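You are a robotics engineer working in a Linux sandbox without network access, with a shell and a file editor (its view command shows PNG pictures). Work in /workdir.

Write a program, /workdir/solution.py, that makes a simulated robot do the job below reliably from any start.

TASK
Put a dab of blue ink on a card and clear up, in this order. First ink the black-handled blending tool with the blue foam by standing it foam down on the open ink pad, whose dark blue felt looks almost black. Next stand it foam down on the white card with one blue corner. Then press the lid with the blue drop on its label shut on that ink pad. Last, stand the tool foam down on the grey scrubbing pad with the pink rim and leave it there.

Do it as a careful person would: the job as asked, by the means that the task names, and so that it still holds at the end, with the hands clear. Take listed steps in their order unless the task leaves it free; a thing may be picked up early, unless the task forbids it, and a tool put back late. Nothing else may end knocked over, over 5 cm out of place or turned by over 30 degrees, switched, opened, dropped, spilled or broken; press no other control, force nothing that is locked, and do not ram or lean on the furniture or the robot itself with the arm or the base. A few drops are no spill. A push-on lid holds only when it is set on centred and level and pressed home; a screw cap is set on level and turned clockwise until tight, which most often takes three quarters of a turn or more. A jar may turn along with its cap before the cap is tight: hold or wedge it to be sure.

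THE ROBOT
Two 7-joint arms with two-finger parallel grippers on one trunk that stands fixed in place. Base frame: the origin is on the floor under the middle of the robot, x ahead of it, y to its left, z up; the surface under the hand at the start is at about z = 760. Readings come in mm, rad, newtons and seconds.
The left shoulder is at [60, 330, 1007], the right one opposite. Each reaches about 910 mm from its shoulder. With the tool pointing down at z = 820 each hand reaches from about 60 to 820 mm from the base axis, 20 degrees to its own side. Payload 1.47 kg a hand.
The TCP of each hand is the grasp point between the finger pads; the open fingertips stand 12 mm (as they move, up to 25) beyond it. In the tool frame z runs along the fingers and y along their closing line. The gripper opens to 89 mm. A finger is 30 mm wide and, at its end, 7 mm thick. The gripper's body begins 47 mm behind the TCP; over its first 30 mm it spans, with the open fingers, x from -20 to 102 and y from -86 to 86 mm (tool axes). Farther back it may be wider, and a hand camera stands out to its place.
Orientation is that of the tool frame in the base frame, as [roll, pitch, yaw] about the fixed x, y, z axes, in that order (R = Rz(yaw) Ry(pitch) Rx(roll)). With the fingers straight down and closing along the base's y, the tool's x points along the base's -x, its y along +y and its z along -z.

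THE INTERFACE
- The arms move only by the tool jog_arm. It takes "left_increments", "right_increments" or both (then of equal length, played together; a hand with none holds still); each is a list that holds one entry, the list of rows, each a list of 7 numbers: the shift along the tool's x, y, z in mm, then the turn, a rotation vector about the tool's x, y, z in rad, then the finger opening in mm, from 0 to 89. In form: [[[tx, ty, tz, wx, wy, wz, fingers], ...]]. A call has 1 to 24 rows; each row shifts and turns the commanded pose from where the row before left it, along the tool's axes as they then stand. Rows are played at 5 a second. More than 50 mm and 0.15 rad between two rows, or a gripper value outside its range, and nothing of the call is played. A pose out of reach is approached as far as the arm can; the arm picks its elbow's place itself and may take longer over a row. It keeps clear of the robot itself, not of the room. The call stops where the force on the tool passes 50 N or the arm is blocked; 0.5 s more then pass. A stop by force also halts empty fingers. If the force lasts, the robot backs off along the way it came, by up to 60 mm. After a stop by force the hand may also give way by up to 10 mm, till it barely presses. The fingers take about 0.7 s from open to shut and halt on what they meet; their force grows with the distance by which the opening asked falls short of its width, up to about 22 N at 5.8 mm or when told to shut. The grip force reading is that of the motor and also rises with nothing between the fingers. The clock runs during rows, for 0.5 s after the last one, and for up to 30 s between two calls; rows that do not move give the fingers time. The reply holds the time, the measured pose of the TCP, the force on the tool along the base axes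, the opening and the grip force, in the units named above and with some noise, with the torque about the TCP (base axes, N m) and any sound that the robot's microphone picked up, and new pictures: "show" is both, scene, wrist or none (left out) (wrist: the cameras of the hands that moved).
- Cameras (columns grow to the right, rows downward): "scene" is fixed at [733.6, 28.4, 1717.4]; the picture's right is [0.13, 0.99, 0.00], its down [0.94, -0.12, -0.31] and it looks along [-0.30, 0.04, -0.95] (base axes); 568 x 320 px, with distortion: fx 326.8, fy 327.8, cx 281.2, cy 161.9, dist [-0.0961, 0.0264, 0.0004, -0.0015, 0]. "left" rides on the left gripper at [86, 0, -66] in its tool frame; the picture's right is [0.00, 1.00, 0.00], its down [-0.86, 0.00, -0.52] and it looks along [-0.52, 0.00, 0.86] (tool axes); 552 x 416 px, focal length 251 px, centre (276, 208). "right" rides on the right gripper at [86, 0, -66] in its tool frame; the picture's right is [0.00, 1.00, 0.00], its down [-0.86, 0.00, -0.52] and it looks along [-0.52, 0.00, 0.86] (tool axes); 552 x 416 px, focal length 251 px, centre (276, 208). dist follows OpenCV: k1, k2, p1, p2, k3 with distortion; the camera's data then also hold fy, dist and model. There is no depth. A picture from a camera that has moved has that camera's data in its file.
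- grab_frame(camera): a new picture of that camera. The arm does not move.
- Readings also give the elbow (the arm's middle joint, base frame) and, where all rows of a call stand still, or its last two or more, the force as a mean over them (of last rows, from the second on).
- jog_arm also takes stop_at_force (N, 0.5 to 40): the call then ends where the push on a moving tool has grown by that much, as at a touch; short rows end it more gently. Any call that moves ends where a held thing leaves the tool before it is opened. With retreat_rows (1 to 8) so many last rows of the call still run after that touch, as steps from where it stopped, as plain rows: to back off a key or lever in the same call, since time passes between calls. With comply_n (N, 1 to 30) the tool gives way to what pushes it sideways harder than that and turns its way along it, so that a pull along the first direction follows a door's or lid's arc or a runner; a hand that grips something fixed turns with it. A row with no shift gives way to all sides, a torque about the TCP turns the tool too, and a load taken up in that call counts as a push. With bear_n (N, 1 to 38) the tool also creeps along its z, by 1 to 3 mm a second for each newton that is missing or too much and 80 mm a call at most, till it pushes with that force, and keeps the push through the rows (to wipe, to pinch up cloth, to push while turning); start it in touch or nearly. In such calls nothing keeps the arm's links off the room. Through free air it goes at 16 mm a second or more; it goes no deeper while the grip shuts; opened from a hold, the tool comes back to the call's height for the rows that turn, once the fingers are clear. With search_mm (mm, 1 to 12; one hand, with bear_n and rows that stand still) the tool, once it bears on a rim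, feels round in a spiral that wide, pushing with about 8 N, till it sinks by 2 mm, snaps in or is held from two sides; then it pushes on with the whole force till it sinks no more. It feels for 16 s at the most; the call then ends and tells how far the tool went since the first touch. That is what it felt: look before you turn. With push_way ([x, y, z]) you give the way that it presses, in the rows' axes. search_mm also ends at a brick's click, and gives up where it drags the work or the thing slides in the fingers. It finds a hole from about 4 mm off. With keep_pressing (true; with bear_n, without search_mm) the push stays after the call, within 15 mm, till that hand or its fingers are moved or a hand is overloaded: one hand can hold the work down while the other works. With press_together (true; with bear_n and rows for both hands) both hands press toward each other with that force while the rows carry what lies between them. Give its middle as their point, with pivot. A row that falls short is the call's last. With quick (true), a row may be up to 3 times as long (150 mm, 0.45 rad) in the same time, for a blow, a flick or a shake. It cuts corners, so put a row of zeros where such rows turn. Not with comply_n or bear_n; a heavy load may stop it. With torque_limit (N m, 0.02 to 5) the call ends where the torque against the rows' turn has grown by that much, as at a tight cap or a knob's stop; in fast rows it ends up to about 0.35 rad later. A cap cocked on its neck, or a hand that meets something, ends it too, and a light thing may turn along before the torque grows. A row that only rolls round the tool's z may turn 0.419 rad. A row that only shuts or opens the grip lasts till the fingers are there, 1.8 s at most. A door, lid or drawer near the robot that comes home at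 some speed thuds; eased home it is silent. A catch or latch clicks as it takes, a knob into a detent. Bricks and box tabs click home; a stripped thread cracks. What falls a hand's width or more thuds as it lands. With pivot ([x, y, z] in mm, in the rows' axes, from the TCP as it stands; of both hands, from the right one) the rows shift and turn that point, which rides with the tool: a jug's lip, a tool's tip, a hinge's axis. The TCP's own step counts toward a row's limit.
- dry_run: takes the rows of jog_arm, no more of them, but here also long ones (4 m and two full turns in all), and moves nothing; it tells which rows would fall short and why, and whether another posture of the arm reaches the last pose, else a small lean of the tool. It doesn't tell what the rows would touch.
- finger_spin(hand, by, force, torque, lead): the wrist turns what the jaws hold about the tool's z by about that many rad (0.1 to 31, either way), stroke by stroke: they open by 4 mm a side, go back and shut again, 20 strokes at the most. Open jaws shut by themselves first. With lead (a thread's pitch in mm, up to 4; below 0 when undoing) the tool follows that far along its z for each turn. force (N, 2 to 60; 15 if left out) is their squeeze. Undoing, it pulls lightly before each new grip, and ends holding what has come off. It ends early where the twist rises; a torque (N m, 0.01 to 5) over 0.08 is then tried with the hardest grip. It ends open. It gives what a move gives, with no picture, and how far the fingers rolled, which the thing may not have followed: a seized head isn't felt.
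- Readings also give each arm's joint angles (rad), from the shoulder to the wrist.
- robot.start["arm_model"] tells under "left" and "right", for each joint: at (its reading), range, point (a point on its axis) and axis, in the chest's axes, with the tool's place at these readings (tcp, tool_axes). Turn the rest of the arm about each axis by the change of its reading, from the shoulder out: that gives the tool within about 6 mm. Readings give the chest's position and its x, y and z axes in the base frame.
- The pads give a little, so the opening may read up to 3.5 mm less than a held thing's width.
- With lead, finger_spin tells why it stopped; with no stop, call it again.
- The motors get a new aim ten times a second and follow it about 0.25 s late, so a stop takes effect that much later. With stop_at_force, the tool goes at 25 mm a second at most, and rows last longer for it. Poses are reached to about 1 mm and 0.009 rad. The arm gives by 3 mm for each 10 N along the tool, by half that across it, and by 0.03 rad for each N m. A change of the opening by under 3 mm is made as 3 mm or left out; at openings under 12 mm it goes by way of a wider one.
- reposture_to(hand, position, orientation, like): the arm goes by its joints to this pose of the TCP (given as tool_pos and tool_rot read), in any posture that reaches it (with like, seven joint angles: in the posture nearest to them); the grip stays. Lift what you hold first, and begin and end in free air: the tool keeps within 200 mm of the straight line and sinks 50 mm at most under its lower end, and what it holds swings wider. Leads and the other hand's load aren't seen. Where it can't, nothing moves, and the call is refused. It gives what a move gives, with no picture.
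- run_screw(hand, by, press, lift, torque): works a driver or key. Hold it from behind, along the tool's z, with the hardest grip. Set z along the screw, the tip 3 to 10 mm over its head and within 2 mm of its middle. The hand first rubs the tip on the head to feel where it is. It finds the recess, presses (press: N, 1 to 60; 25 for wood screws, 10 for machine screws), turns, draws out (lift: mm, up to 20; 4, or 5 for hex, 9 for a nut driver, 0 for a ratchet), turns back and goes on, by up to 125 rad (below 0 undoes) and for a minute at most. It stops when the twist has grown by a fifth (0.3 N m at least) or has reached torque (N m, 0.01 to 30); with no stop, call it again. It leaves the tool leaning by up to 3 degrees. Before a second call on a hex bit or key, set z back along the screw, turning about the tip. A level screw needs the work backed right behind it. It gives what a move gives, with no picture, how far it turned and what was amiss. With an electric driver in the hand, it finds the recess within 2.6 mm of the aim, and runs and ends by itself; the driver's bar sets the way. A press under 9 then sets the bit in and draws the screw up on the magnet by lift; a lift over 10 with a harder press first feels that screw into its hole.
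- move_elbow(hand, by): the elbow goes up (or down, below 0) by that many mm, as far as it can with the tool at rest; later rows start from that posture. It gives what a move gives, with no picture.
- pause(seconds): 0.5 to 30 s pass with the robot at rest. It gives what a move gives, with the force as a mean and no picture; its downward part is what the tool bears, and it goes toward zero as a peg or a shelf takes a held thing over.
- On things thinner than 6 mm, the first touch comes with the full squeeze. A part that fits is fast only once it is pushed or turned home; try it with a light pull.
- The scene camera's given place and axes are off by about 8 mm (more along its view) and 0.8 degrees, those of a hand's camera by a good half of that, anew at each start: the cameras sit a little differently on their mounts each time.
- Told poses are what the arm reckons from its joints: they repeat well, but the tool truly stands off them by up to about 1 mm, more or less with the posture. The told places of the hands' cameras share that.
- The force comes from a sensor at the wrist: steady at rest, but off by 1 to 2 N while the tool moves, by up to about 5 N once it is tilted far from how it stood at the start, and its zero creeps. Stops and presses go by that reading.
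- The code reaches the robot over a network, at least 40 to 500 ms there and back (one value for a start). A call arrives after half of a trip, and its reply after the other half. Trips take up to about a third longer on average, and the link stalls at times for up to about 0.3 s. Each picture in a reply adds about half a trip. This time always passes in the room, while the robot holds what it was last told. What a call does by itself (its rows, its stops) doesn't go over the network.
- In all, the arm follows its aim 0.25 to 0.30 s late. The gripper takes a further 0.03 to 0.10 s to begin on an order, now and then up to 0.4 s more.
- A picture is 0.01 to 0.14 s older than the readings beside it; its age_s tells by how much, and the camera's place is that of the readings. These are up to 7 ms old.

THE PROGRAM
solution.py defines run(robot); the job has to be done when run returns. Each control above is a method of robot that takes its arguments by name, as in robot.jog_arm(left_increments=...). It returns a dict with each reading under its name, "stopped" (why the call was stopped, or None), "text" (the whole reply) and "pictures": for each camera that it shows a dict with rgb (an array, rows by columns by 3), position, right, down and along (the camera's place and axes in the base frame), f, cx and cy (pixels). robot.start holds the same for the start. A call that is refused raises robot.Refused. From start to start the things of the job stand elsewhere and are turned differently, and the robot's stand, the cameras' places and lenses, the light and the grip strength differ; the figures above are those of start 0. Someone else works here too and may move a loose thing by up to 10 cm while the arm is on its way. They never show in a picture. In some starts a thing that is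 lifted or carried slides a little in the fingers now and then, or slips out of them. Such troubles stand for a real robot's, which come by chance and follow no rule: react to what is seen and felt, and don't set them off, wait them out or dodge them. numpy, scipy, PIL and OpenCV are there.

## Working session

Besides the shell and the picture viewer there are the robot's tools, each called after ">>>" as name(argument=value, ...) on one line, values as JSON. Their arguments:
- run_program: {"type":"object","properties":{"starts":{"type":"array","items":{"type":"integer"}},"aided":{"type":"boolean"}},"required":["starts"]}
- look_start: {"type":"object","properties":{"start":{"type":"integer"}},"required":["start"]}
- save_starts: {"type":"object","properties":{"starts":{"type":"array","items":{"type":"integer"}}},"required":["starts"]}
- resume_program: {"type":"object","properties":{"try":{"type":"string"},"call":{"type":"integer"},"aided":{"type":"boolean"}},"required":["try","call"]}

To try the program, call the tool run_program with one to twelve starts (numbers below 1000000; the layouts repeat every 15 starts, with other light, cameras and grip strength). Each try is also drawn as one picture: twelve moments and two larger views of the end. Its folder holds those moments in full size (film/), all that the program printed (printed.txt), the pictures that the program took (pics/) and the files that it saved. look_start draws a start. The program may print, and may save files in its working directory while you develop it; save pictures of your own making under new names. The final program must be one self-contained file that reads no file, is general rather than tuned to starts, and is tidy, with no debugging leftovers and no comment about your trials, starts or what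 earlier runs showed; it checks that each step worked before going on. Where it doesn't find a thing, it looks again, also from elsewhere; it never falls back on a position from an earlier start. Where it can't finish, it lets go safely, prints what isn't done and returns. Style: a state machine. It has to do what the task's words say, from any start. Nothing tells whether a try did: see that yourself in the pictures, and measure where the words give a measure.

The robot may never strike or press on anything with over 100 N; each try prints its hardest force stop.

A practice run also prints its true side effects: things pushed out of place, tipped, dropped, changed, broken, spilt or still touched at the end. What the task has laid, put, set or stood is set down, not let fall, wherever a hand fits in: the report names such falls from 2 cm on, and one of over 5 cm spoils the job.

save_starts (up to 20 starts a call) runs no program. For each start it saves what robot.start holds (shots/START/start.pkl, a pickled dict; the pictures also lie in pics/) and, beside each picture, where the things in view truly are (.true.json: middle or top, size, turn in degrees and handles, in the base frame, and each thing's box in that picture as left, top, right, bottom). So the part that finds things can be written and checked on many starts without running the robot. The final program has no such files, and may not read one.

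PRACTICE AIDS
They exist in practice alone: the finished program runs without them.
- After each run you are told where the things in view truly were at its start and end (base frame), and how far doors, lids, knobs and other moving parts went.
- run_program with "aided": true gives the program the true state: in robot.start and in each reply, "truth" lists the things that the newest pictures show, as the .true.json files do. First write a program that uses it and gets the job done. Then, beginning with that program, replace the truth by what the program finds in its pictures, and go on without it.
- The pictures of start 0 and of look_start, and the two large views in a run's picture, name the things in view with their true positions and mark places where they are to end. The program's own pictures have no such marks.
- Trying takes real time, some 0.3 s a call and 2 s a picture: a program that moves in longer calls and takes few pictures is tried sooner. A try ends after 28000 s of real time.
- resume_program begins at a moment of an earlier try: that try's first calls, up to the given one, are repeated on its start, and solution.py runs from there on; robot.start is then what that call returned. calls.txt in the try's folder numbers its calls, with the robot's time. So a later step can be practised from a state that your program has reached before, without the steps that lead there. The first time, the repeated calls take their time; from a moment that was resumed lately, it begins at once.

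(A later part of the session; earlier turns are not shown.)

```bash
cd /workdir; d=$(ls -d runs/* | tail -1); echo $d; cut -c1-260 $d/printed.txt | head -50
```

```text
runs/007_start0
[0.25 0.   0.  ] [ 0.  -0.1  0.2] [3.14, -0.349, -1.726] [0.298, 0.579, -0.091, 1.747, 0.532, 0.869, -1.864]
[0.5 0.  0. ] [ 0.  -0.1  0.2] [3.14, -0.349, -1.726] [0.298, 0.579, -0.091, 1.747, 0.532, 0.869, -1.864]
[0.75 0.   0.  ] [ 0.  -0.1  0.2] [3.14, -0.349, -1.726] [0.298, 0.579, -0.091, 1.747, 0.532, 0.869, -1.864]
[1. 0. 0.] [1.1 0.1 0. ] [3.14, -0.349, -1.726] [0.298, 0.583, -0.091, 1.742, 0.532, 0.871, -1.862]
[1.25 0.   0.  ] [ 0.9  0.1 -0.1] [3.14, -0.349, -1.726] [0.298, 0.583, -0.091, 1.742, 0.532, 0.871, -1.862]
[1.5 0.  0. ] [ 0.9  0.1 -0.1] [3.14, -0.349, -1.726] [0.298, 0.583, -0.091, 1.742, 0.532, 0.871, -1.862]
[1.75 0.   0.  ] [ 0.9  0.1 -0.1] [3.14, -0.349, -1.726] [0.298, 0.583, -0.091, 1.742, 0.532, 0.871, -1.862]
[2. 0. 0.] [ 0.9  0.1 -0.1] [3.14, -0.349, -1.726] [0.298, 0.583, -0.091, 1.742, 0.532, 0.871, -1.862]
[2.25 0.   0.  ] [ 2.3 -0.3 -0.1] [3.14, -0.349, -1.726] [0.298, 0.586, -0.091, 1.737, 0.532, 0.873, -1.862]
[2.5 0.  0. ] [ 2.2 -0.3 -0.1] [3.14, -0.349, -1.726] [0.298, 0.586, -0.091, 1.737, 0.532, 0.873, -1.862]
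[2.75 0.   0.  ] [ 2.2 -0.3 -0.1] [3.14, -0.349, -1.726] [0.298, 0.586, -0.091, 1.737, 0.532, 0.873, -1.862]
[3. 0. 0.] [ 2.2 -0.3 -0.1] [3.14, -0.349, -1.726] [0.298, 0.586, -0.091, 1.737, 0.532, 0.873, -1.862]
[3.25 0.   0.  ] [ 2.2 -0.3 -0.1] [3.14, -0.349, -1.726] [0.298, 0.586, -0.091, 1.737, 0.532, 0.873, -1.862]
[3.5 0.  0. ] [ 3.  -0.2 -0.2] [3.14, -0.349, -1.726] [0.297, 0.59, -0.091, 1.731, 0.531, 0.874, -1.861]
[3.75 0.   0.  ] [ 3.  -0.2  0. ] [3.14, -0.349, -1.726] [0.297, 0.59, -0.091, 1.731, 0.531, 0.874, -1.861]
[3.5 0.  0. ] [ 3.  -0.2 -0.1] [3.14, -0.349, -1.726] [0.297, 0.59, -0.091, 1.731, 0.531, 0.874, -1.861]
[3.25 0.   0.  ] [ 3.  -0.2 -0.1] [3.14, -0.349, -1.726] [0.297, 0.59, -0.091, 1.731, 0.531, 0.874, -1.861]
[3. 0. 0.] [ 2.1 -0.4  0. ] [3.14, -0.349, -1.726] [0.297, 0.586, -0.091, 1.737, 0.532, 0.873, -1.862]
[2.75 0.   0.  ] [ 2.2 -0.4 -0.1] [3.14, -0.349, -1.726] [0.297, 0.586, -0.091, 1.737, 0.532, 0.873, -1.862]
[2.5 0.  0. ] [ 2.2 -0.4 -0.1] [3.14, -0.349, -1.726] [0.297, 0.586, -0.091, 1.737, 0.532, 0.873, -1.862]
[2.25 0.   0.  ] [ 2.2 -0.4 -0.1] [3.14, -0.349, -1.726] [0.297, 0.586, -0.091, 1.737, 0.532, 0.873, -1.862]
[2. 0. 0.] [ 2.2 -0.4 -0.1] [3.14, -0.349, -1.726] [0.297, 0.586, -0.091, 1.737, 0.532, 0.873, -1.862]
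[1.75 0.   0.  ] [ 0.9 -0.2 -0.2] [3.14, -0.349, -1.726] [0.297, 0.583, -0.091, 1.742, 0.532, 0.871, -1.862]
[1.5 0.  0. ] [ 1.  -0.2  0. ] [3.14, -0.349, -1.726] [0.298, 0.583, -0.091, 1.742, 0.532, 0.871, -1.862]
[1.25 0.   0.  ] [ 1.  -0.2 -0.1] [3.14, -0.349, -1.726] [0.298, 0.583, -0.091, 1.742, 0.532, 0.871, -1.862]
[1. 0. 0.] [ 1.  -0.2  0. ] [3.14, -0.349, -1.726] [0.298, 0.583, -0.091, 1.742, 0.532, 0.871, -1.862]
[0.75 0.   0.  ] [ 1.  -0.2 -0.1] [3.14, -0.349, -1.726] [0.298, 0.583, -0.091, 1.742, 0.532, 0.871, -1.862]
[0.5 0.  0. ] [-0.1  0.1 -0.5] [3.138, -0.349, -1.726] [0.298, 0.581, -0.091, 1.747, 0.532, 0.867, -1.864]
[0.25 0.   0.  ] [ 0.1  0.1 -0.3] [3.14, -0.349, -1.726] [0.298, 0.581, -0.091, 1.747, 0.532, 0.869, -1.864]
[0. 0. 0.] [ 0.1  0.  -0.3] [3.14, -0.349, -1.726] [0.298, 0.581, -0.091, 1.747, 0.532, 0.869, -1.864]
[0.   0.25 0.  ] [ 0.2  0.9 -0.3] [3.14, -0.349, -1.726] [0.297, 0.581, -0.091, 1.747, 0.532, 0.869, -1.866]
[0.  0.5 0. ] [ 0.2  0.8 -0.2] [3.14, -0.349, -1.726] [0.297, 0.581, -0.091, 1.747, 0.532, 0.869, -1.866]
[0.   0.75 0.  ] [ 0.2  0.8 -0.2] [3.14, -0.349, -1.726] [0.297, 0.581, -0.091, 1.747, 0.532, 0.869, -1.866]
[0. 1. 0.] [ 0.2  0.8 -0.2] [3.14, -0.349, -1.726] [0.297, 0.581, -0.091, 1.747, 0.532, 0.869, -1.866]
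[0.   1.25 0.  ] [ 0.2  0.8 -0.2] [3.14, -0.349, -1.726] [0.297, 0.581, -0.091, 1.747, 0.532, 0.869, -1.866]
[0.  1.5 0. ] [0.3 1.8 0. ] [3.14, -0.349, -1.726] [0.295, 0.579, -0.091, 1.747, 0.532, 0.869, -1.868]
[0.   1.75 0.  ] [0.3 1.7 0. ] [3.14, -0.349, -1.726] [0.295, 0.579, -0.091, 1.747, 0.532, 0.869, -1.868]
[0. 2. 0.] [0.3 1.7 0. ] [3.14, -0.349, -1.726] [0.295, 0.579, -0.091, 1.747, 0.532, 0.869, -1.868]
[0.   2.25 0.  ] [0.3 1.7 0. ] [3.14, -0.349, -1.726] [0.295, 0.579, -0.091, 1.747, 0.532, 0.869, -1.868]
[0.  2.5 0. ] [ 0.4  3.  -0.3] [3.14, -0.349, -1.726] [0.293, 0.579, -0.091, 1.747, 0.532, 0.869, -1.869]
[0.   2.75 0.  ] [ 0.4  3.  -0.2] [3.14, -0.349, -1.726] [0.293, 0.579, -0.091, 1.747, 0.532, 0.869, -1.868]
[0. 3. 0.] [ 0.4  3.  -0.3] [3.14, -0.349, -1.726] [0.293, 0.579, -0.091, 1.747, 0.532, 0.869, -1.869]
[0.   3.25 0.  ] [ 0.3  2.9 -0.3] [3.14, -0.349, -1.726] [0.293, 0.579, -0.091, 1.747, 0.532, 0.869, -1.868]
[0.  3.5 0. ] [0.6 3.8 0.7] [3.14, -0.349, -1.726] [0.291, 0.578, -0.091, 1.747, 0.532, 0.873, -1.869]
[0.   3.75 0.  ] [0.6 3.7 0.7] [3.14, -0.349, -1.726] [0.291, 0.578, -0.091, 1.747, 0.532, 0.873, -1.869]
[0.  3.5 0. ] [0.6 3.7 0.7] [3.14, -0.349, -1.726] [0.291, 0.578, -0.091, 1.747, 0.532, 0.873, -1.869]
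[0.   3.25 0.  ] [0.6 3.7 0.7] [3.14, -0.349, -1.726] [0.291, 0.578, -0.091, 1.747, 0.532, 0.873, -1.869]
[0. 3. 0.] [0.4 2.8 0.5] [3.14, -0.349, -1.726] [0.293, 0.578, -0.091, 1.747, 0.531, 0.871, -1.868]
[0.   2.75 0.  ] [0.4 2.9 0.5] [3.14, -0.349, -1.726] [0.293, 0.578, -0.091, 1.747, 0.532, 0.871, -1.868]
[0.  2.5 0. ] [0.4 2.9 0.5] [3.14, -0.349, -1.726] [0.293, 0.578, -0.091, 1.747, 0.532, 0.871, -1.868]
```

```bash
cd /workdir; cat > dev/mot0.py <<'E'
import numpy as np, pickle
from scipy.spatial.transform import Rotation
UP=np.array([0,0,1.]); FLIP=np.diag([1.,-1,-1]); D=np.radians
LENS=np.array([86.,0,-66]); LENS_TILT=np.radians(31.2)
def wrap(a): return (a+np.pi)%(2*np.pi)-np.pi
def attitude(yaw,lean,roll=0.): return Rotation.from_euler('ZYX',[yaw,-lean,roll]).as_matrix()@FLIP
def angles(R):
    y,p,r=Rotation.from_matrix(R@FLIP).as_euler('ZYX'); return np.array([y,-p,r])
class Arm:
    def __init__(s,robot,name,shared):
        s.robot=robot; s.name=name; s.sh=shared; s.side=1 if name=='left' else -1; s.grip=89.
        s.shoulder=np.array([60,330*s.side,1007.])
    def get(s,k): return s.sh['last'][s.name+'_'+k]
    @property
    def p(s): return np.array(s.get('tool_pos'),float)
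    @property
    def R(s): return Rotation.from_euler('xyz',s.get('tool_rot')).as_matrix()
    def az(s,p): return np.arctan2(p[1]-s.shoulder[1],p[0]-s.shoulder[0])
    def move(s,p,R,grip=None,step=45,**kw):
        p=np.array(p,float); p0,R0=s.p,s.R; a0,a1=angles(R0),angles(R)
        if grip is not None: s.grip=grip
        g=s.az(p0)+s.side*s.get('joint angles')[6]; a0[0]=g+wrap(a0[0]-g); a1[0]=s.az(p)+wrap(a1[0]-s.az(p))
        n=max(1,int(np.ceil(max(np.linalg.norm(p-p0)/step,np.abs(a1-a0).sum()/0.14))))
        rows=[]; pc,Rc=p0,R0
        for t in np.arange(1,n+1)/n:
            pn=p0+t*(p-p0); Rn=attitude(*(a0+t*(a1-a0)))
            rows.append([float(v) for v in (*Rc.T@(pn-pc),*Rotation.from_matrix(Rc.T@Rn).as_rotvec(),s.grip)]); pc,Rc=pn,Rn
        for i in range(0,n,24):
            s.sh['last']=r=s.robot.jog_arm(**{s.name+'_increments':[rows[i:i+24]]},**kw)
            if r['stopped']: break
        e=np.linalg.norm(s.p-p)
        if e>3 and not r['stopped']: print('SHORT',s.name,p,e,[l for l in r['text'].split('\n') if 'reach' in l])
        return r
    def view(s,target,dist,yaw,lean,grip=None):
        R=attitude(yaw,lean); along=R@np.array([-np.sin(LENS_TILT),0,np.cos(LENS_TILT)])
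        return s.move(np.array(target)-dist*along-R@LENS,R,grip)
    def park(s):
        p=np.array([400,600*s.side,1000.]); s.move(p,attitude(s.az(p),0),89)
E
cat dev/mot0.py > solution.py; cat >> solution.py <<'E'
def run(robot):
    sh={'last':robot.start}; L,Rr=Arm(robot,'left',sh),Arm(robot,'right',sh); log=[]; T={}
    def upd(r):
        for t in r.get('truth',[]): T[t['name']]=t
    upd(robot.start)
    def snap(a,name):
        r=robot.grab_frame(camera=a.name); upd(r)
        log.append(dict(name=name,hand=a.name,p=a.p,R=a.R,opening=a.get('opening'),pic=r['pictures'][a.name],truth=dict(T),time=sh['last']['time']))
    def over(a,n,dist,yaw=None,lean=31):
        if n not in T: return
        c=np.array(T[n]['centre']); a.view(c,dist,a.az(c) if yaw is None else yaw,D(lean)); snap(a,n)
    L.park()
    for a,S in ((Rr,(620,-150,760)),(L,(660,130,760))):
        z=a.az(S)
        for dist,dy,lean in ((260,75*-a.side,10),(380,0,31),(260,75*a.side,10),(230,0,45)):
            a.view(S,dist,z+D(dy),D(lean)); snap(a,'cal')
        if a is Rr:
            over(a,'stamp scrubbing pad',230,lean=20)
            over(a,'blending tool for blue ink',200,D(6),35)
            over(a,'white card with a blue corner',230)
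            over(a,'blue ink pad',200,lean=35)
        else:
            over(a,'blue ink pad lid',190,D(-64),45)
            y=D(T['blue ink pad']['yaw']); z=a.az(T['blue ink pad']['centre']); y=z+wrap(2*(y-z))/2
            over(a,'blue ink pad',170,y,31)
        a.move(a.p+[0,0,60],a.R); a.park()
    pickle.dump(log,open('log.pkl','wb'))
E
```

```text
(no output)
```

>>> run_program(starts=[1,2,3,4,5,6,7,8,9,10,11,12], aided=true)

```text
start 1: the program ran to its end; ended at 59 s after 34 calls; force stops 0; side effects: none; picture: runs/008_start1/film.png
truly, at the start (base frame, mm): blending tool for blue ink middle [653.0, -56.0, 773.0], turned -84.0 degrees; blue ink pad middle [645.0, 158.0, 768.0], turned -59.0 degrees; white card with a blue corner middle [639.0, 27.0, 761.0], its own corners [[570.0, 81.0, 760.0], [569.0, -27.0, 760.0], [709.0, -28.0, 760.0], [709.0, 80.0, 760.0]], 100% lying open; stamp scrubbing pad middle [630.0, -244.0, 767.0], turned 73.0 degrees; blue foam pad middle [692.0, -51.0, 779.0], turned -84.0 degrees; ink roller middle [617.0, -420.0, 767.0], turned -90.0 degrees; blue ink pad lid middle [734.0, 201.0, 767.0], turned -64.0 degrees; rubber roller middle [685.0, -420.0, 776.0], turned to 1.8 degrees (shut 0.0, open 360.0)
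truly, at the end (base frame, mm): blending tool for blue ink middle [653.0, -56.0, 773.0], turned -84.0 degrees; blue ink pad middle [645.0, 158.0, 768.0], turned -59.0 degrees; white card with a blue corner middle [639.0, 27.0, 761.0], its own corners [[570.0, 81.0, 760.0], [569.0, -27.0, 760.0], [709.0, -28.0, 760.0], [709.0, 80.0, 760.0]], 100% lying open; stamp scrubbing pad middle [630.0, -244.0, 767.0], turned 73.0 degrees; cream card middle [620.0, 515.0, 761.0], its own corners [[552.0, 571.0, 760.0], [548.0, 463.0, 760.0], [688.0, 459.0, 760.0], [692.0, 567.0, 760.0]], 100% lying open; craft heat tool middle [646.0, -535.0, 785.0], turned -90.0 degrees; stamping platform lid middle [628.0, 730.0, 773.0], turned to -0.5 degrees (shut 0.0, open 171.0); stamping platform middle [631.0, 730.0, 769.0], turned -90.0 degrees; ink roller middle [617.0, -420.0, 767.0], turned -90.0 degrees; rubber roller middle [685.0, -420.0, 776.0], turned to 1.8 degrees (shut 0.0, open 360.0)
truly, parts that move: rubber roller turns from 0 (shut) to 360 (open) degrees: 1.8 at the start, 1.8 to 1.8 on the way, 1.8 at the end; stamping platform lid turns from 0 (shut) to 171 (open) degrees: -0.5 at the start, -0.5 to -0.5 on the way, -0.5 at the end
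SHORT right [610.5 129.5 924. ] 19.27485408505086 ['right hand out of reach, approached as far as the arm can: row 2 (row 2: the arm is stretched; short by 20.0 mm and 0.0 rad)']
SHORT right [ 400. -600. 1000.] 3.3496268448888538 []

start 2: the program ran to its end; ended at 59 s after 34 calls; force stops 0; side effects: none; picture: runs/008_start2/film.png
truly, at the start (base frame, mm): blending tool for blue ink middle [703.0, -106.0, 773.0], turned -84.0 degrees; blue ink pad middle [587.0, 107.0, 768.0], turned 49.0 degrees; white card with a blue corner middle [689.0, -24.0, 761.0], its own corners [[620.0, 31.0, 760.0], [619.0, -77.0, 760.0], [759.0, -78.0, 760.0], [759.0, 30.0, 760.0]], 100% lying open; stamp scrubbing pad middle [447.0, -162.0, 767.0], turned 32.0 degrees; blue foam pad middle [742.0, -101.0, 779.0], turned -84.0 degrees; cream card middle [670.0, 465.0, 761.0], its own corners [[602.0, 521.0, 760.0], [598.0, 413.0, 760.0], [738.0, 408.0, 760.0], [742.0, 516.0, 760.0]], 100% lying open; blue ink pad lid middle [784.0, 151.0, 767.0], turned -64.0 degrees
truly, at the end (base frame, mm): blending tool for blue ink middle [703.0, -106.0, 773.0], turned -84.0 degrees; blue ink pad middle [587.0, 107.0, 768.0], turned 49.0 degrees; white card with a blue corner middle [689.0, -24.0, 761.0], its own corners [[620.0, 31.0, 760.0], [619.0, -77.0, 760.0], [759.0, -78.0, 760.0], [759.0, 30.0, 760.0]], 100% lying open; stamp scrubbing pad middle [447.0, -162.0, 767.0], turned 32.0 degrees; embosser lever middle [667.0, -790.0, 875.0], turned to -0.0 degrees (shut 0.0, open 33.0); ink roller middle [667.0, -470.0, 767.0], turned -90.0 degrees; craft heat tool middle [696.0, -585.0, 785.0], turned -90.0 degrees; cream card middle [670.0, 465.0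, 761.0], its own corners [[602.0, 521.0, 760.0], [598.0, 413.0, 760.0], [738.0, 408.0, 760.0], [742.0, 516.0, 760.0]], 100% lying open; heat tool switch middle [755.0, -586.0, 815.0], turned to -12.0 degrees (shut -12.0, open 12.0); seal embosser middle [687.0, -790.0, 803.0], turned -90.0 degrees; embosser die middle [710.0, -790.0, 783.0], slid to -0.0 (shut 0.0, open 8.0); rubber roller middle [734.0, -470.0, 776.0], turned to 1.8 degrees (shut 0.0, open 360.0)
truly, parts that move: stamping platform lid turns from 0 (shut) to 171 (open) degrees: -0.5 at the start, -0.5 to -0.5 on the way, -0.5 at the end; rubber roller turns from 0 (shut) to 360 (open) degrees: 1.8 at the start, 1.8 to 1.8 on the way, 1.8 at the end; embosser lever turns from 0 (shut) to 33 (open) degrees: -0 at the start, -0 to -0 on the way, -0 at the end; heat tool switch turns from -12 (shut) to 12 (open) degrees: -12 at the start, -12 to -12 on the way, -12 at the end; embosser die slides from 0 (shut) to 8 (open) mm: -0 at the start, -0 to -0 on the way, -0 at the end
SHORT left [ 400.  600. 1000.] 3.0512292604784443 []

start 3: the program ran to its end; ended at 60 s after 34 calls; force stops 0; side effects: none; picture: runs/008_start3/film.png
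truly, at the start (base frame, mm): blending tool for blue ink middle [703.0, -106.0, 773.0], turned -84.0 degrees; blue ink pad middle [645.0, 119.0, 768.0], turned -163.0 degrees; white card with a blue corner middle [689.0, -24.0, 761.0], its own corners [[620.0, 31.0, 760.0], [619.0, -77.0, 760.0], [759.0, -78.0, 760.0], [759.0, 30.0, 760.0]], 100% lying open; stamp scrubbing pad middle [570.0, -329.0, 767.0], turned 46.0 degrees; blue foam pad middle [742.0, -101.0, 779.0], turned -84.0 degrees; ink roller middle [667.0, -470.0, 767.0], turned -90.0 degrees; blue ink pad lid middle [784.0, 151.0, 767.0], turned -64.0 degrees; cream card middle [670.0, 465.0, 761.0], its own corners [[602.0, 521.0, 760.0], [598.0, 413.0, 760.0], [738.0, 408.0, 760.0], [742.0, 516.0, 760.0]], 100% lying open; rubber roller middle [734.0, -470.0, 776.0], turned to 1.8 degrees (shut 0.0, open 360.0)
truly, at the end (base frame, mm): blending tool for blue ink middle [703.0, -106.0, 773.0], turned -84.0 degrees; blue ink pad middle [645.0, 119.0, 768.0], turned -163.0 degrees; white card with a blue corner middle [689.0, -24.0, 761.0], its own corners [[620.0, 31.0, 760.0], [619.0, -77.0, 760.0], [759.0, -78.0, 760.0], [759.0, 30.0, 760.0]], 100% lying open; stamp scrubbing pad middle [570.0, -329.0, 767.0], turned 46.0 degrees; ink roller middle [667.0, -470.0, 767.0], turned -90.0 degrees; craft heat tool middle [696.0, -585.0, 785.0], turned -90.0 degrees; cream card middle [670.0, 465.0, 761.0], its own corners [[602.0, 521.0, 760.0], [598.0, 413.0, 760.0], [738.0, 408.0, 760.0], [742.0, 516.0, 760.0]], 100% lying open; rubber roller middle [734.0, -470.0, 776.0], turned to 1.8 degrees (shut 0.0, open 360.0)
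truly, parts that move: rubber roller turns from 0 (shut) to 360 (open) degrees: 1.8 at the start, 1.8 to 1.8 on the way, 1.8 at the end; stamping platform lid turns from 0 (shut) to 171 (open) degrees: -0.5 at the start, -0.5 to -0.5 on the way, -0.5 at the end

start 4: the program ran to its end; ended at 58 s after 34 calls; force stops 0; side effects: none; picture: runs/008_start4/film.png
truly, at the start (base frame, mm): blending tool for blue ink middle [753.0, -156.0, 773.0], turned -84.0 degrees; blue ink pad middle [690.0, 43.0, 768.0], turned -124.0 degrees; white card with a blue corner middle [739.0, -74.0, 761.0], its own corners [[670.0, -19.0, 760.0], [669.0, -127.0, 760.0], [809.0, -128.0, 760.0], [809.0, -20.0, 760.0]], 100% lying open; stamp scrubbing pad middle [655.0, -255.0, 767.0], turned -171.0 degrees; blue foam pad middle [791.0, -151.0, 779.0], turned -84.0 degrees
truly, at the end (base frame, mm): blending tool for blue ink middle [753.0, -156.0, 773.0], turned -84.0 degrees; blue ink pad middle [690.0, 43.0, 768.0], turned -124.0 degrees; white card with a blue corner middle [739.0, -74.0, 761.0], its own corners [[670.0, -19.0, 760.0], [669.0, -127.0, 760.0], [809.0, -128.0, 760.0], [809.0, -20.0, 760.0]], 100% lying open; stamp scrubbing pad middle [655.0, -255.0, 767.0], turned -171.0 degrees; stamping platform lid middle [728.0, 630.0, 773.0], turned to -0.5 degrees (shut 0.0, open 171.0); stamping platform middle [731.0, 630.0, 769.0], turned -90.0 degrees; cream card middle [720.0, 415.0, 761.0], its own corners [[652.0, 471.0, 760.0], [648.0, 363.0, 760.0], [788.0, 358.0, 760.0], [792.0, 466.0, 760.0]], 100% lying open
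truly, parts that move: stamping platform lid turns from 0 (shut) to 171 (open) degrees: -0.5 at the start, -0.5 to -0.5 on the way, -0.5 at the end

start 5: the program ran to its end; ended at 67 s after 34 calls; force stops 0; side effects: none; picture: runs/008_start5/film.png
truly, at the start (base frame, mm): blending tool for blue ink middle [703.0, -106.0, 773.0], turned -84.0 degrees; blue ink pad middle [588.0, 119.0, 768.0], turned -48.0 degrees; white card with a blue corner middle [689.0, -24.0, 761.0], its own corners [[620.0, 31.0, 760.0], [619.0, -77.0, 760.0], [759.0, -78.0, 760.0], [759.0, 30.0, 760.0]], 100% lying open; stamp scrubbing pad middle [477.0, -239.0, 767.0], turned 93.0 degrees; blue foam pad middle [742.0, -101.0, 779.0], turned -84.0 degrees; ink roller middle [667.0, -470.0, 767.0], turned -90.0 degrees
truly, at the end (base frame, mm): blending tool for blue ink middle [703.0, -106.0, 773.0], turned -84.0 degrees; blue ink pad middle [588.0, 119.0, 768.0], turned -48.0 degrees; white card with a blue corner middle [689.0, -24.0, 761.0], its own corners [[620.0, 31.0, 760.0], [619.0, -77.0, 760.0], [759.0, -78.0, 760.0], [759.0, 30.0, 760.0]], 100% lying open; stamp scrubbing pad middle [477.0, -239.0, 767.0], turned 93.0 degrees; ink roller middle [667.0, -470.0, 767.0], turned -90.0 degrees; rubber roller middle [734.0, -470.0, 776.0], turned to 1.8 degrees (shut 0.0, open 360.0)
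truly, parts that move: stamping platform lid turns from 0 (shut) to 171 (open) degrees: -0.5 at the start, -0.5 to -0.5 on the way, -0.5 at the end; rubber roller turns from 0 (shut) to 360 (open) degrees: 1.8 at the start, 1.8 to 1.8 on the way, 1.8 at the end

start 6: the program ran to its end; ended at 62 s after 34 calls; force stops 0; side effects: none; picture: runs/008_start6/film.png
truly, at the start (base frame, mm): blending tool for blue ink middle [703.0, -106.0, 773.0], turned -84.0 degrees; blue ink pad middle [609.0, 91.0, 768.0], turned 123.0 degrees; white card with a blue corner middle [689.0, -24.0, 761.0], its own corners [[620.0, 31.0, 760.0], [619.0, -77.0, 760.0], [759.0, -78.0, 760.0], [759.0, 30.0, 760.0]], 100% lying open; stamp scrubbing pad middle [486.0, -268.0, 767.0], turned -133.0 degrees; ink roller middle [667.0, -470.0, 767.0], turned -90.0 degrees; blue foam pad middle [742.0, -101.0, 779.0], turned -84.0 degrees; rubber roller middle [734.0, -470.0, 776.0], turned to 1.8 degrees (shut 0.0, open 360.0); blue ink pad lid middle [784.0, 151.0, 767.0], turned -64.0 degrees; rubber stamp middle [905.0, -300.0, 772.0], turned -76.0 degrees; black ink pad lid middle [904.0, -165.0, 772.0], turned -106.0 degrees; craft heat tool middle [696.0, -585.0, 785.0], turned -90.0 degrees; black ink pad middle [904.0, -165.0, 768.0], turned -106.0 degrees; heat tool switch middle [755.0, -586.0, 815.0], turned to -12.0 degrees (shut -12.0, open 12.0); star stamp middle [905.0, -390.0, 772.0], turned -117.0 degrees; cream card middle [670.0, 465.0, 761.0], its own corners [[602.0, 521.0, 760.0], [598.0, 413.0, 760.0], [738.0, 408.0, 760.0], [742.0, 516.0, 760.0]], 100% lying open; flower stamp middle [905.0, -470.0, 772.0], turned -80.0 degrees
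truly, at the end (base frame, mm): blending tool for blue ink middle [703.0, -106.0, 773.0], turned -84.0 degrees; blue ink pad middle [609.0, 91.0, 768.0], turned 123.0 degrees; white card with a blue corner middle [689.0, -24.0, 761.0], its own corners [[620.0, 31.0, 760.0], [619.0, -77.0, 760.0], [759.0, -78.0, 760.0], [759.0, 30.0, 760.0]], 100% lying open; stamp scrubbing pad middle [486.0, -268.0, 767.0], turned -133.0 degrees; embosser lever middle [667.0, -790.0, 875.0], turned to -0.0 degrees (shut 0.0, open 33.0); ink roller middle [667.0, -470.0, 767.0], turned -90.0 degrees; stamping platform lid middle [678.0, 680.0, 773.0], turned to -0.5 degrees (shut 0.0, open 171.0); stamping platform middle [681.0, 680.0, 769.0], turned -90.0 degrees; craft heat tool middle [696.0, -585.0, 785.0], turned -90.0 degrees; cream card middle [670.0, 465.0, 761.0], its own corners [[602.0, 521.0, 760.0], [598.0, 413.0, 760.0], [738.0, 408.0, 760.0], [742.0, 516.0, 760.0]], 100% lying open; heat tool switch middle [755.0, -586.0, 815.0], turned to -12.0 degrees (shut -12.0, open 12.0); seal embosser middle [687.0, -790.0, 803.0], turned -90.0 degrees; embosser die middle [710.0, -790.0, 783.0], slid to -0.0 (shut 0.0, open 8.0); rubber roller middle [734.0, -470.0, 776.0], turned to 1.8 degrees (shut 0.0, open 360.0)
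truly, parts that move: rubber roller turns from 0 (shut) to 360 (open) degrees: 1.8 at the start, 1.8 to 1.8 on the way, 1.8 at the end; heat tool switch turns from -12 (shut) to 12 (open) degrees: -12 at the start, -12 to -12 on the way, -12 at the end; stamping platform lid turns from 0 (shut) to 171 (open) degrees: -0.5 at the start, -0.5 to -0.5 on the way, -0.5 at the end; embosser lever turns from 0 (shut) to 33 (open) degrees: -0 at the start, -0 to -0 on the way, -0 at the end; embosser die slides from 0 (shut) to 8 (open) mm: -0 at the start, -0 to -0 on the way, -0 at the end

start 7: the program ran to its end; ended at 56 s after 34 calls; force stops 0; side effects: none; picture: runs/008_start7/film.png
truly, at the start (base frame, mm): blending tool for blue ink middle [753.0, -156.0, 773.0], turned -84.0 degrees; blue ink pad middle [665.0, 48.0, 768.0], turned -7.0 degrees; white card with a blue corner middle [739.0, -74.0, 761.0], its own corners [[670.0, -19.0, 760.0], [669.0, -127.0, 760.0], [809.0, -128.0, 760.0], [809.0, -20.0, 760.0]], 100% lying open; stamp scrubbing pad middle [577.0, -208.0, 767.0], turned -161.0 degrees; cream card middle [720.0, 415.0, 761.0], its own corners [[652.0, 471.0, 760.0], [648.0, 363.0, 760.0], [788.0, 358.0, 760.0], [792.0, 466.0, 760.0]], 100% lying open; ink roller middle [717.0, -520.0, 767.0], turned -90.0 degrees; blue foam pad middle [791.0, -151.0, 779.0], turned -84.0 degrees; blue ink pad lid middle [834.0, 101.0, 767.0], turned -64.0 degrees
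truly, at the end (base frame, mm): blending tool for blue ink middle [753.0, -156.0, 773.0], turned -84.0 degrees; blue ink pad middle [665.0, 48.0, 768.0], turned -7.0 degrees; white card with a blue corner middle [739.0, -74.0, 761.0], its own corners [[670.0, -19.0, 760.0], [669.0, -127.0, 760.0], [809.0, -128.0, 760.0], [809.0, -20.0, 760.0]], 100% lying open; stamp scrubbing pad middle [577.0, -208.0, 767.0], turned -161.0 degrees; ink roller middle [717.0, -520.0, 767.0], turned -90.0 degrees; stamping platform lid middle [728.0, 630.0, 773.0], turned to -0.5 degrees (shut 0.0, open 171.0); stamping platform middle [731.0, 630.0, 769.0], turned -90.0 degrees; embosser lever middle [717.0, -840.0, 875.0], turned to -0.0 degrees (shut 0.0, open 33.0); craft heat tool middle [746.0, -635.0, 785.0], turned -90.0 degrees; cream card middle [720.0, 415.0, 761.0], its own corners [[652.0, 471.0, 760.0], [648.0, 363.0, 760.0], [788.0, 358.0, 760.0], [792.0, 466.0, 760.0]], 100% lying open; heat tool switch middle [805.0, -636.0, 815.0], turned to -12.0 degrees (shut -12.0, open 12.0)
truly, parts that move: stamping platform lid turns from 0 (shut) to 171 (open) degrees: -0.5 at the start, -0.5 to -0.5 on the way, -0.5 at the end; rubber roller turns from 0 (shut) to 360 (open) degrees: 1.8 at the start, 1.8 to 1.8 on the way, 1.8 at the end; embosser lever turns from 0 (shut) to 33 (open) degrees: -0 at the start, -0 to -0 on the way, -0 at the end; heat tool switch turns from -12 (shut) to 12 (open) degrees: -12 at the start, -12 to -12 on the way, -12 at the end

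start 8: the program ran to its end; ended at 61 s after 34 calls; force stops 0; side effects: none; picture: runs/008_start8/film.png
truly, at the start (base frame, mm): blending tool for blue ink middle [753.0, -106.0, 773.0], turned -84.0 degrees; blue ink pad middle [698.0, 98.0, 768.0], turned 51.0 degrees; white card with a blue corner middle [739.0, -24.0, 761.0], its own corners [[670.0, 31.0, 760.0], [669.0, -77.0, 760.0], [809.0, -78.0, 760.0], [809.0, 30.0, 760.0]], 100% lying open; stamp scrubbing pad middle [517.0, -241.0, 767.0], turned 21.0 degrees; ink roller middle [717.0, -470.0, 767.0], turned -90.0 degrees; blue foam pad middle [792.0, -101.0, 779.0], turned -84.0 degrees; rubber roller middle [784.0, -470.0, 776.0], turned to 1.8 degrees (shut 0.0, open 360.0)
truly, at the end (base frame, mm): blending tool for blue ink middle [753.0, -106.0, 773.0], turned -84.0 degrees; blue ink pad middle [698.0, 98.0, 768.0], turned 51.0 degrees; white card with a blue corner middle [739.0, -24.0, 761.0], its own corners [[670.0, 31.0, 760.0], [669.0, -77.0, 760.0], [809.0, -78.0, 760.0], [809.0, 30.0, 760.0]], 100% lying open; stamp scrubbing pad middle [517.0, -241.0, 767.0], turned 21.0 degrees; embosser lever middle [717.0, -790.0, 875.0], turned to -0.0 degrees (shut 0.0, open 33.0); ink roller middle [717.0, -470.0, 767.0], turned -90.0 degrees; stamping platform lid middle [728.0, 680.0, 773.0], turned to -0.5 degrees (shut 0.0, open 171.0); stamping platform middle [731.0, 680.0, 769.0], turned -90.0 degrees; craft heat tool middle [746.0, -585.0, 785.0], turned -90.0 degrees; cream card middle [720.0, 465.0, 761.0], its own corners [[652.0, 521.0, 760.0], [648.0, 413.0, 760.0], [788.0, 408.0, 760.0], [792.0, 516.0, 760.0]], 100% lying open; heat tool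 switch middle [805.0, -586.0, 815.0], turned to -12.0 degrees (shut -12.0, open 12.0)
truly, parts that move: rubber roller turns from 0 (shut) to 360 (open) degrees: 1.8 at the start, 1.8 to 1.8 on the way, 1.8 at the end; stamping platform lid turns from 0 (shut) to 171 (open) degrees: -0.5 at the start, -0.5 to -0.5 on the way, -0.5 at the end; embosser lever turns from 0 (shut) to 33 (open) degrees: -0 at the start, -0 to -0 on the way, -0 at the end; heat tool switch turns from -12 (shut) to 12 (open) degrees: -12 at the start, -12 to -12 on the way, -12 at the end
SHORT right [ 400. -600. 1000.] 3.7013511046643037 []

start 9: the program ran to its end; ended at 59 s after 34 calls; force stops 0; side effects: none; picture: runs/008_start9/film.png
truly, at the start (base frame, mm): blending tool for blue ink middle [653.0, -156.0, 773.0], turned -84.0 degrees; blue ink pad middle [578.0, 59.0, 768.0], turned -98.0 degrees; white card with a blue corner middle [639.0, -74.0, 761.0], its own corners [[570.0, -19.0, 760.0], [569.0, -127.0, 760.0], [709.0, -128.0, 760.0], [709.0, -20.0, 760.0]], 100% lying open; stamp scrubbing pad middle [424.0, -340.0, 767.0], turned 88.0 degrees; blue ink pad lid middle [734.0, 101.0, 767.0], turned -64.0 degrees; cream card middle [620.0, 415.0, 761.0], its own corners [[552.0, 471.0, 760.0], [548.0, 363.0, 760.0], [688.0, 358.0, 760.0], [692.0, 466.0, 760.0]], 100% lying open; blue foam pad middle [691.0, -151.0, 779.0], turned -84.0 degrees
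truly, at the end (base frame, mm): blending tool for blue ink middle [653.0, -156.0, 773.0], turned -84.0 degrees; blue ink pad middle [578.0, 59.0, 768.0], turned -98.0 degrees; white card with a blue corner middle [639.0, -74.0, 761.0], its own corners [[570.0, -19.0, 760.0], [569.0, -127.0, 760.0], [709.0, -128.0, 760.0], [709.0, -20.0, 760.0]], 100% lying open; stamp scrubbing pad middle [424.0, -340.0, 767.0], turned 88.0 degrees; ink roller middle [617.0, -520.0, 767.0], turned -90.0 degrees; stamping platform lid middle [628.0, 630.0, 773.0], turned to -0.5 degrees (shut 0.0, open 171.0); stamping platform middle [631.0, 630.0, 769.0], turned -90.0 degrees; rubber roller middle [684.0, -520.0, 776.0], turned to 1.8 degrees (shut 0.0, open 360.0); cream card middle [620.0, 415.0, 761.0], its own corners [[552.0, 471.0, 760.0], [548.0, 363.0, 760.0], [688.0, 358.0, 760.0], [692.0, 466.0, 760.0]], 100% lying open
truly, parts that move: stamping platform lid turns from 0 (shut) to 171 (open) degrees: -0.5 at the start, -0.5 to -0.5 on the way, -0.5 at the end; rubber roller turns from 0 (shut) to 360 (open) degrees: 1.8 at the start, 1.8 to 1.8 on the way, 1.8 at the end

start 10: the program ran to its end; ended at 63 s after 34 calls; force stops 0; side effects: none; picture: runs/008_start10/film.png
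truly, at the start (base frame, mm): blending tool for blue ink middle [753.0, -156.0, 773.0], turned -84.0 degrees; blue ink pad middle [745.0, 58.0, 768.0], turned -59.0 degrees; white card with a blue corner middle [739.0, -74.0, 761.0], its own corners [[670.0, -19.0, 760.0], [669.0, -127.0, 760.0], [809.0, -128.0, 760.0], [809.0, -20.0, 760.0]], 100% lying open; stamp scrubbing pad middle [596.0, -200.0, 767.0], turned 160.0 degrees
truly, at the end (base frame, mm): blending tool for blue ink middle [753.0, -156.0, 773.0], turned -84.0 degrees; blue ink pad middle [709.0, 110.0, 768.0], turned -56.0 degrees; white card with a blue corner middle [739.0, -74.0, 761.0], its own corners [[670.0, -19.0, 760.0], [669.0, -127.0, 760.0], [809.0, -128.0, 760.0], [809.0, -20.0, 760.0]], 100% lying open; stamp scrubbing pad middle [596.0, -200.0, 767.0], turned 160.0 degrees; ink roller middle [717.0, -520.0, 767.0], turned -90.0 degrees; craft heat tool middle [746.0, -635.0, 785.0], turned -90.0 degrees; heat tool switch middle [805.0, -636.0, 815.0], turned to -12.0 degrees (shut -12.0, open 12.0)
truly, parts that move: stamping platform lid turns from 0 (shut) to 171 (open) degrees: -0.5 at the start, -0.5 to -0.5 on the way, -0.5 at the end; rubber roller turns from 0 (shut) to 360 (open) degrees: 1.8 at the start, 1.8 to 1.8 on the way, 1.8 at the end; heat tool switch turns from -12 (shut) to 12 (open) degrees: -12 at the start, -12 to -12 on the way, -12 at the end
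SHORT left [724.84632106  91.54135435 837.13264801] 3.8358313446714334 []
SHORT left [725.5  93.5 893.9] 3.6728735344414103 []

start 11: the program ran to its end; ended at 62 s after 34 calls; force stops 0; side effects: none; picture: runs/008_start11/film.png
truly, at the start (base frame, mm): blending tool for blue ink middle [703.0, -106.0, 773.0], turned -84.0 degrees; blue ink pad middle [634.0, 89.0, 768.0], turned 81.0 degrees; white card with a blue corner middle [689.0, -24.0, 761.0], its own corners [[620.0, 31.0, 760.0], [619.0, -77.0, 760.0], [759.0, -78.0, 760.0], [759.0, 30.0, 760.0]], 100% lying open; stamp scrubbing pad middle [532.0, -141.0, 767.0], turned 14.0 degrees; ink roller middle [667.0, -470.0, 767.0], turned -90.0 degrees; rubber roller middle [734.0, -470.0, 776.0], turned to 1.8 degrees (shut 0.0, open 360.0); rubber stamp middle [905.0, -300.0, 772.0], turned -76.0 degrees; craft heat tool middle [696.0, -585.0, 785.0], turned -90.0 degrees; black ink pad lid middle [904.0, -165.0, 772.0], turned -106.0 degrees; heat tool switch middle [755.0, -586.0, 815.0], turned to -12.0 degrees (shut -12.0, open 12.0); black ink pad middle [904.0, -165.0, 768.0], turned -106.0 degrees; star stamp middle [905.0, -390.0, 772.0], turned -117.0 degrees; flower stamp middle [905.0, -470.0, 772.0], turned -80.0 degrees
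truly, at the end (base frame, mm): blending tool for blue ink middle [703.0, -106.0, 773.0], turned -84.0 degrees; blue ink pad middle [634.0, 89.0, 768.0], turned 81.0 degrees; white card with a blue corner middle [689.0, -24.0, 761.0], its own corners [[620.0, 31.0, 760.0], [619.0, -77.0, 760.0], [759.0, -78.0, 760.0], [759.0, 30.0, 760.0]], 100% lying open; stamp scrubbing pad middle [532.0, -141.0, 767.0], turned 14.0 degrees; stamping platform lid middle [678.0, 680.0, 773.0], turned to -0.5 degrees (shut 0.0, open 171.0); ink roller middle [667.0, -470.0, 767.0], turned -90.0 degrees; stamping platform middle [681.0, 680.0, 769.0], turned -90.0 degrees; craft heat tool middle [696.0, -585.0, 785.0], turned -90.0 degrees; cream card middle [670.0, 465.0, 761.0], its own corners [[602.0, 521.0, 760.0], [598.0, 413.0, 760.0], [738.0, 408.0, 760.0], [742.0, 516.0, 760.0]], 100% lying open; heat tool switch middle [755.0, -586.0, 815.0], turned to -12.0 degrees (shut -12.0, open 12.0); seal embosser middle [687.0, -790.0, 803.0], turned -90.0 degrees; rubber roller middle [734.0, -470.0, 776.0], turned to 1.8 degrees (shut 0.0, open 360.0)
truly, parts that move: rubber roller turns from 0 (shut) to 360 (open) degrees: 1.8 at the start, 1.8 to 1.8 on the way, 1.8 at the end; heat tool switch turns from -12 (shut) to 12 (open) degrees: -12 at the start, -12 to -12 on the way, -12 at the end; stamping platform lid turns from 0 (shut) to 171 (open) degrees: -0.5 at the start, -0.5 to -0.5 on the way, -0.5 at the end
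SHORT right [ 400. -600. 1000.] 3.0099833886584735 []

start 12: the program ran to its end; ended at 61 s after 34 calls; force stops 0; side effects: none; picture: runs/008_start12/film.png
truly, at the start (base frame, mm): blending tool for blue ink middle [653.0, -106.0, 773.0], turned -84.0 degrees; blue ink pad middle [614.0, 126.0, 768.0], turned 163.0 degrees; white card with a blue corner middle [639.0, -24.0, 761.0], its own corners [[570.0, 31.0, 760.0], [569.0, -77.0, 760.0], [709.0, -78.0, 760.0], [709.0, 30.0, 760.0]], 100% lying open; stamp scrubbing pad middle [570.0, -350.0, 767.0], turned 171.0 degrees; ink roller middle [617.0, -470.0, 767.0], turned -90.0 degrees; rubber roller middle [684.0, -470.0, 776.0], turned to 1.8 degrees (shut 0.0, open 360.0); blue foam pad middle [692.0, -101.0, 779.0], turned -84.0 degrees; rubber stamp middle [855.0, -300.0, 772.0], turned -76.0 degrees; star stamp middle [855.0, -390.0, 772.0], turned -117.0 degrees; heat tool switch middle [705.0, -586.0, 815.0], turned to -12.0 degrees (shut -12.0, open 12.0); craft heat tool middle [646.0, -585.0, 785.0], turned -90.0 degrees; black ink pad lid middle [854.0, -165.0, 772.0], turned -106.0 degrees; blue ink pad lid middle [734.0, 151.0, 767.0], turned -64.0 degrees; black ink pad middle [854.0, -165.0, 768.0], turned -106.0 degrees; flower stamp middle [855.0, -470.0, 772.0], turned -80.0 degrees; cream card middle [620.0, 465.0, 761.0], its own corners [[552.0, 521.0, 760.0], [548.0, 413.0, 760.0], [688.0, 408.0, 760.0], [692.0, 516.0, 760.0]], 100% lying open
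truly, at the end (base frame, mm): blending tool for blue ink middle [653.0, -106.0, 773.0], turned -84.0 degrees; blue ink pad middle [614.0, 126.0, 768.0], turned 163.0 degrees; white card with a blue corner middle [639.0, -24.0, 761.0], its own corners [[570.0, 31.0, 760.0], [569.0, -77.0, 760.0], [709.0, -78.0, 760.0], [709.0, 30.0, 760.0]], 100% lying open; stamp scrubbing pad middle [570.0, -350.0, 767.0], turned 171.0 degrees; ink roller middle [617.0, -470.0, 767.0], turned -90.0 degrees; craft heat tool middle [646.0, -585.0, 785.0], turned -90.0 degrees; rubber roller middle [684.0, -470.0, 776.0], turned to 1.8 degrees (shut 0.0, open 360.0)
truly, parts that move: rubber roller turns from 0 (shut) to 360 (open) degrees: 1.8 at the start, 1.8 to 1.8 on the way, 1.8 at the end; heat tool switch turns from -12 (shut) to 12 (open) degrees: -12 at the start, -12 to -12 on the way, -12 at the end; stamping platform lid turns from 0 (shut) to 171 (open) degrees: -0.5 at the start, -0.5 to -0.5 on the way, -0.5 at the end
SHORT left [658.75437963 109.2476482  922.47313334] 3.211584517423989 []
```

```bash
cd /workdir; cat > dev/data.py <<'E'
import pickle,numpy as np,cv2
def load(s,run='008'): return pickle.load(open(f'/workdir/runs/{run}_start{s}/log.pkl','rb'))
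def tile(ims,out,cols,scale=1.0,labels=None):
    H=max(i.shape[0] for i in ims);W=max(i.shape[1] for i in ims);o=[]
    for k,i in enumerate(ims):
        c=np.zeros((H,W,3),np.uint8);c[:i.shape[0],:i.shape[1]]=i if i.ndim==3 else i[...,None]
        if labels: cv2.putText(c,str(labels[k]),(4,16),0,0.6,(255,255,0),1)
        o.append(c)
    while len(o)%cols:o.append(np.zeros_like(o[0]))
    m=np.vstack([np.hstack(o[i:i+cols]) for i in range(0,len(o),cols)])
    cv2.imwrite(out,cv2.resize(m[...,::-1],None,fx=scale,fy=scale,interpolation=cv2.INTER_AREA if scale<=1 else cv2.INTER_CUBIC))
E
cd dev; python3 -c "
from data import *
ims=[];lab=[]
for s in range(1,13):
    L=load(s); e=[l for l in L if l['name']=='cal'][1 if s%2 else 5]; ims.append(e['pic']['rgb']); lab.append(s)
tile(ims,'a.png',3,0.75,lab)
L=load(10)
for l in L: print(l['name'],l['time'],l['p'],l['truth']['blue ink pad']['centre'])
"
```

```text
cal 10.8 [ 618.7 -129.   922.3] [745.0, 58.0, 768.0]
cal 14.5 [ 583.  -161.5 1039.3] [745.0, 58.0, 768.0]
cal 18.0 [ 632.  -168.6  922.2] [745.0, 58.0, 768.0]
cal 22.0 [ 553.8 -170.8  875.9] [745.0, 58.0, 768.0]
stamp scrubbing pad 23.9 [ 583.1 -203.1  901.2] [745.0, 58.0, 768.0]
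blending tool for blue ink 25.9 [ 707.5 -161.2  868.8] [745.0, 58.0, 768.0]
white card with a blue corner 27.7 [702.3 -87.4 889.9] [745.0, 58.0, 768.0]
blue ink pad 29.4 [705.2  34.6 864.9] [745.0, 58.0, 768.0]
cal 39.3 [659.7 109.5 920.7] [745.0, 58.0, 768.0]
cal 43.0 [ 622.5  141.6 1038.4] [745.0, 58.0, 768.0]
cal 46.6 [672.5 147.2 923.6] [745.0, 58.0, 768.0]
cal 50.6 [593.7 152.1 876.1] [745.0, 58.0, 768.0]
blue ink pad lid 54.1 [808.1 156.1 844.6] [745.0, 58.0, 768.0]
blue ink pad 55.9 [725.5  93.5 833.9] [709.0, 110.0, 768.0]
```

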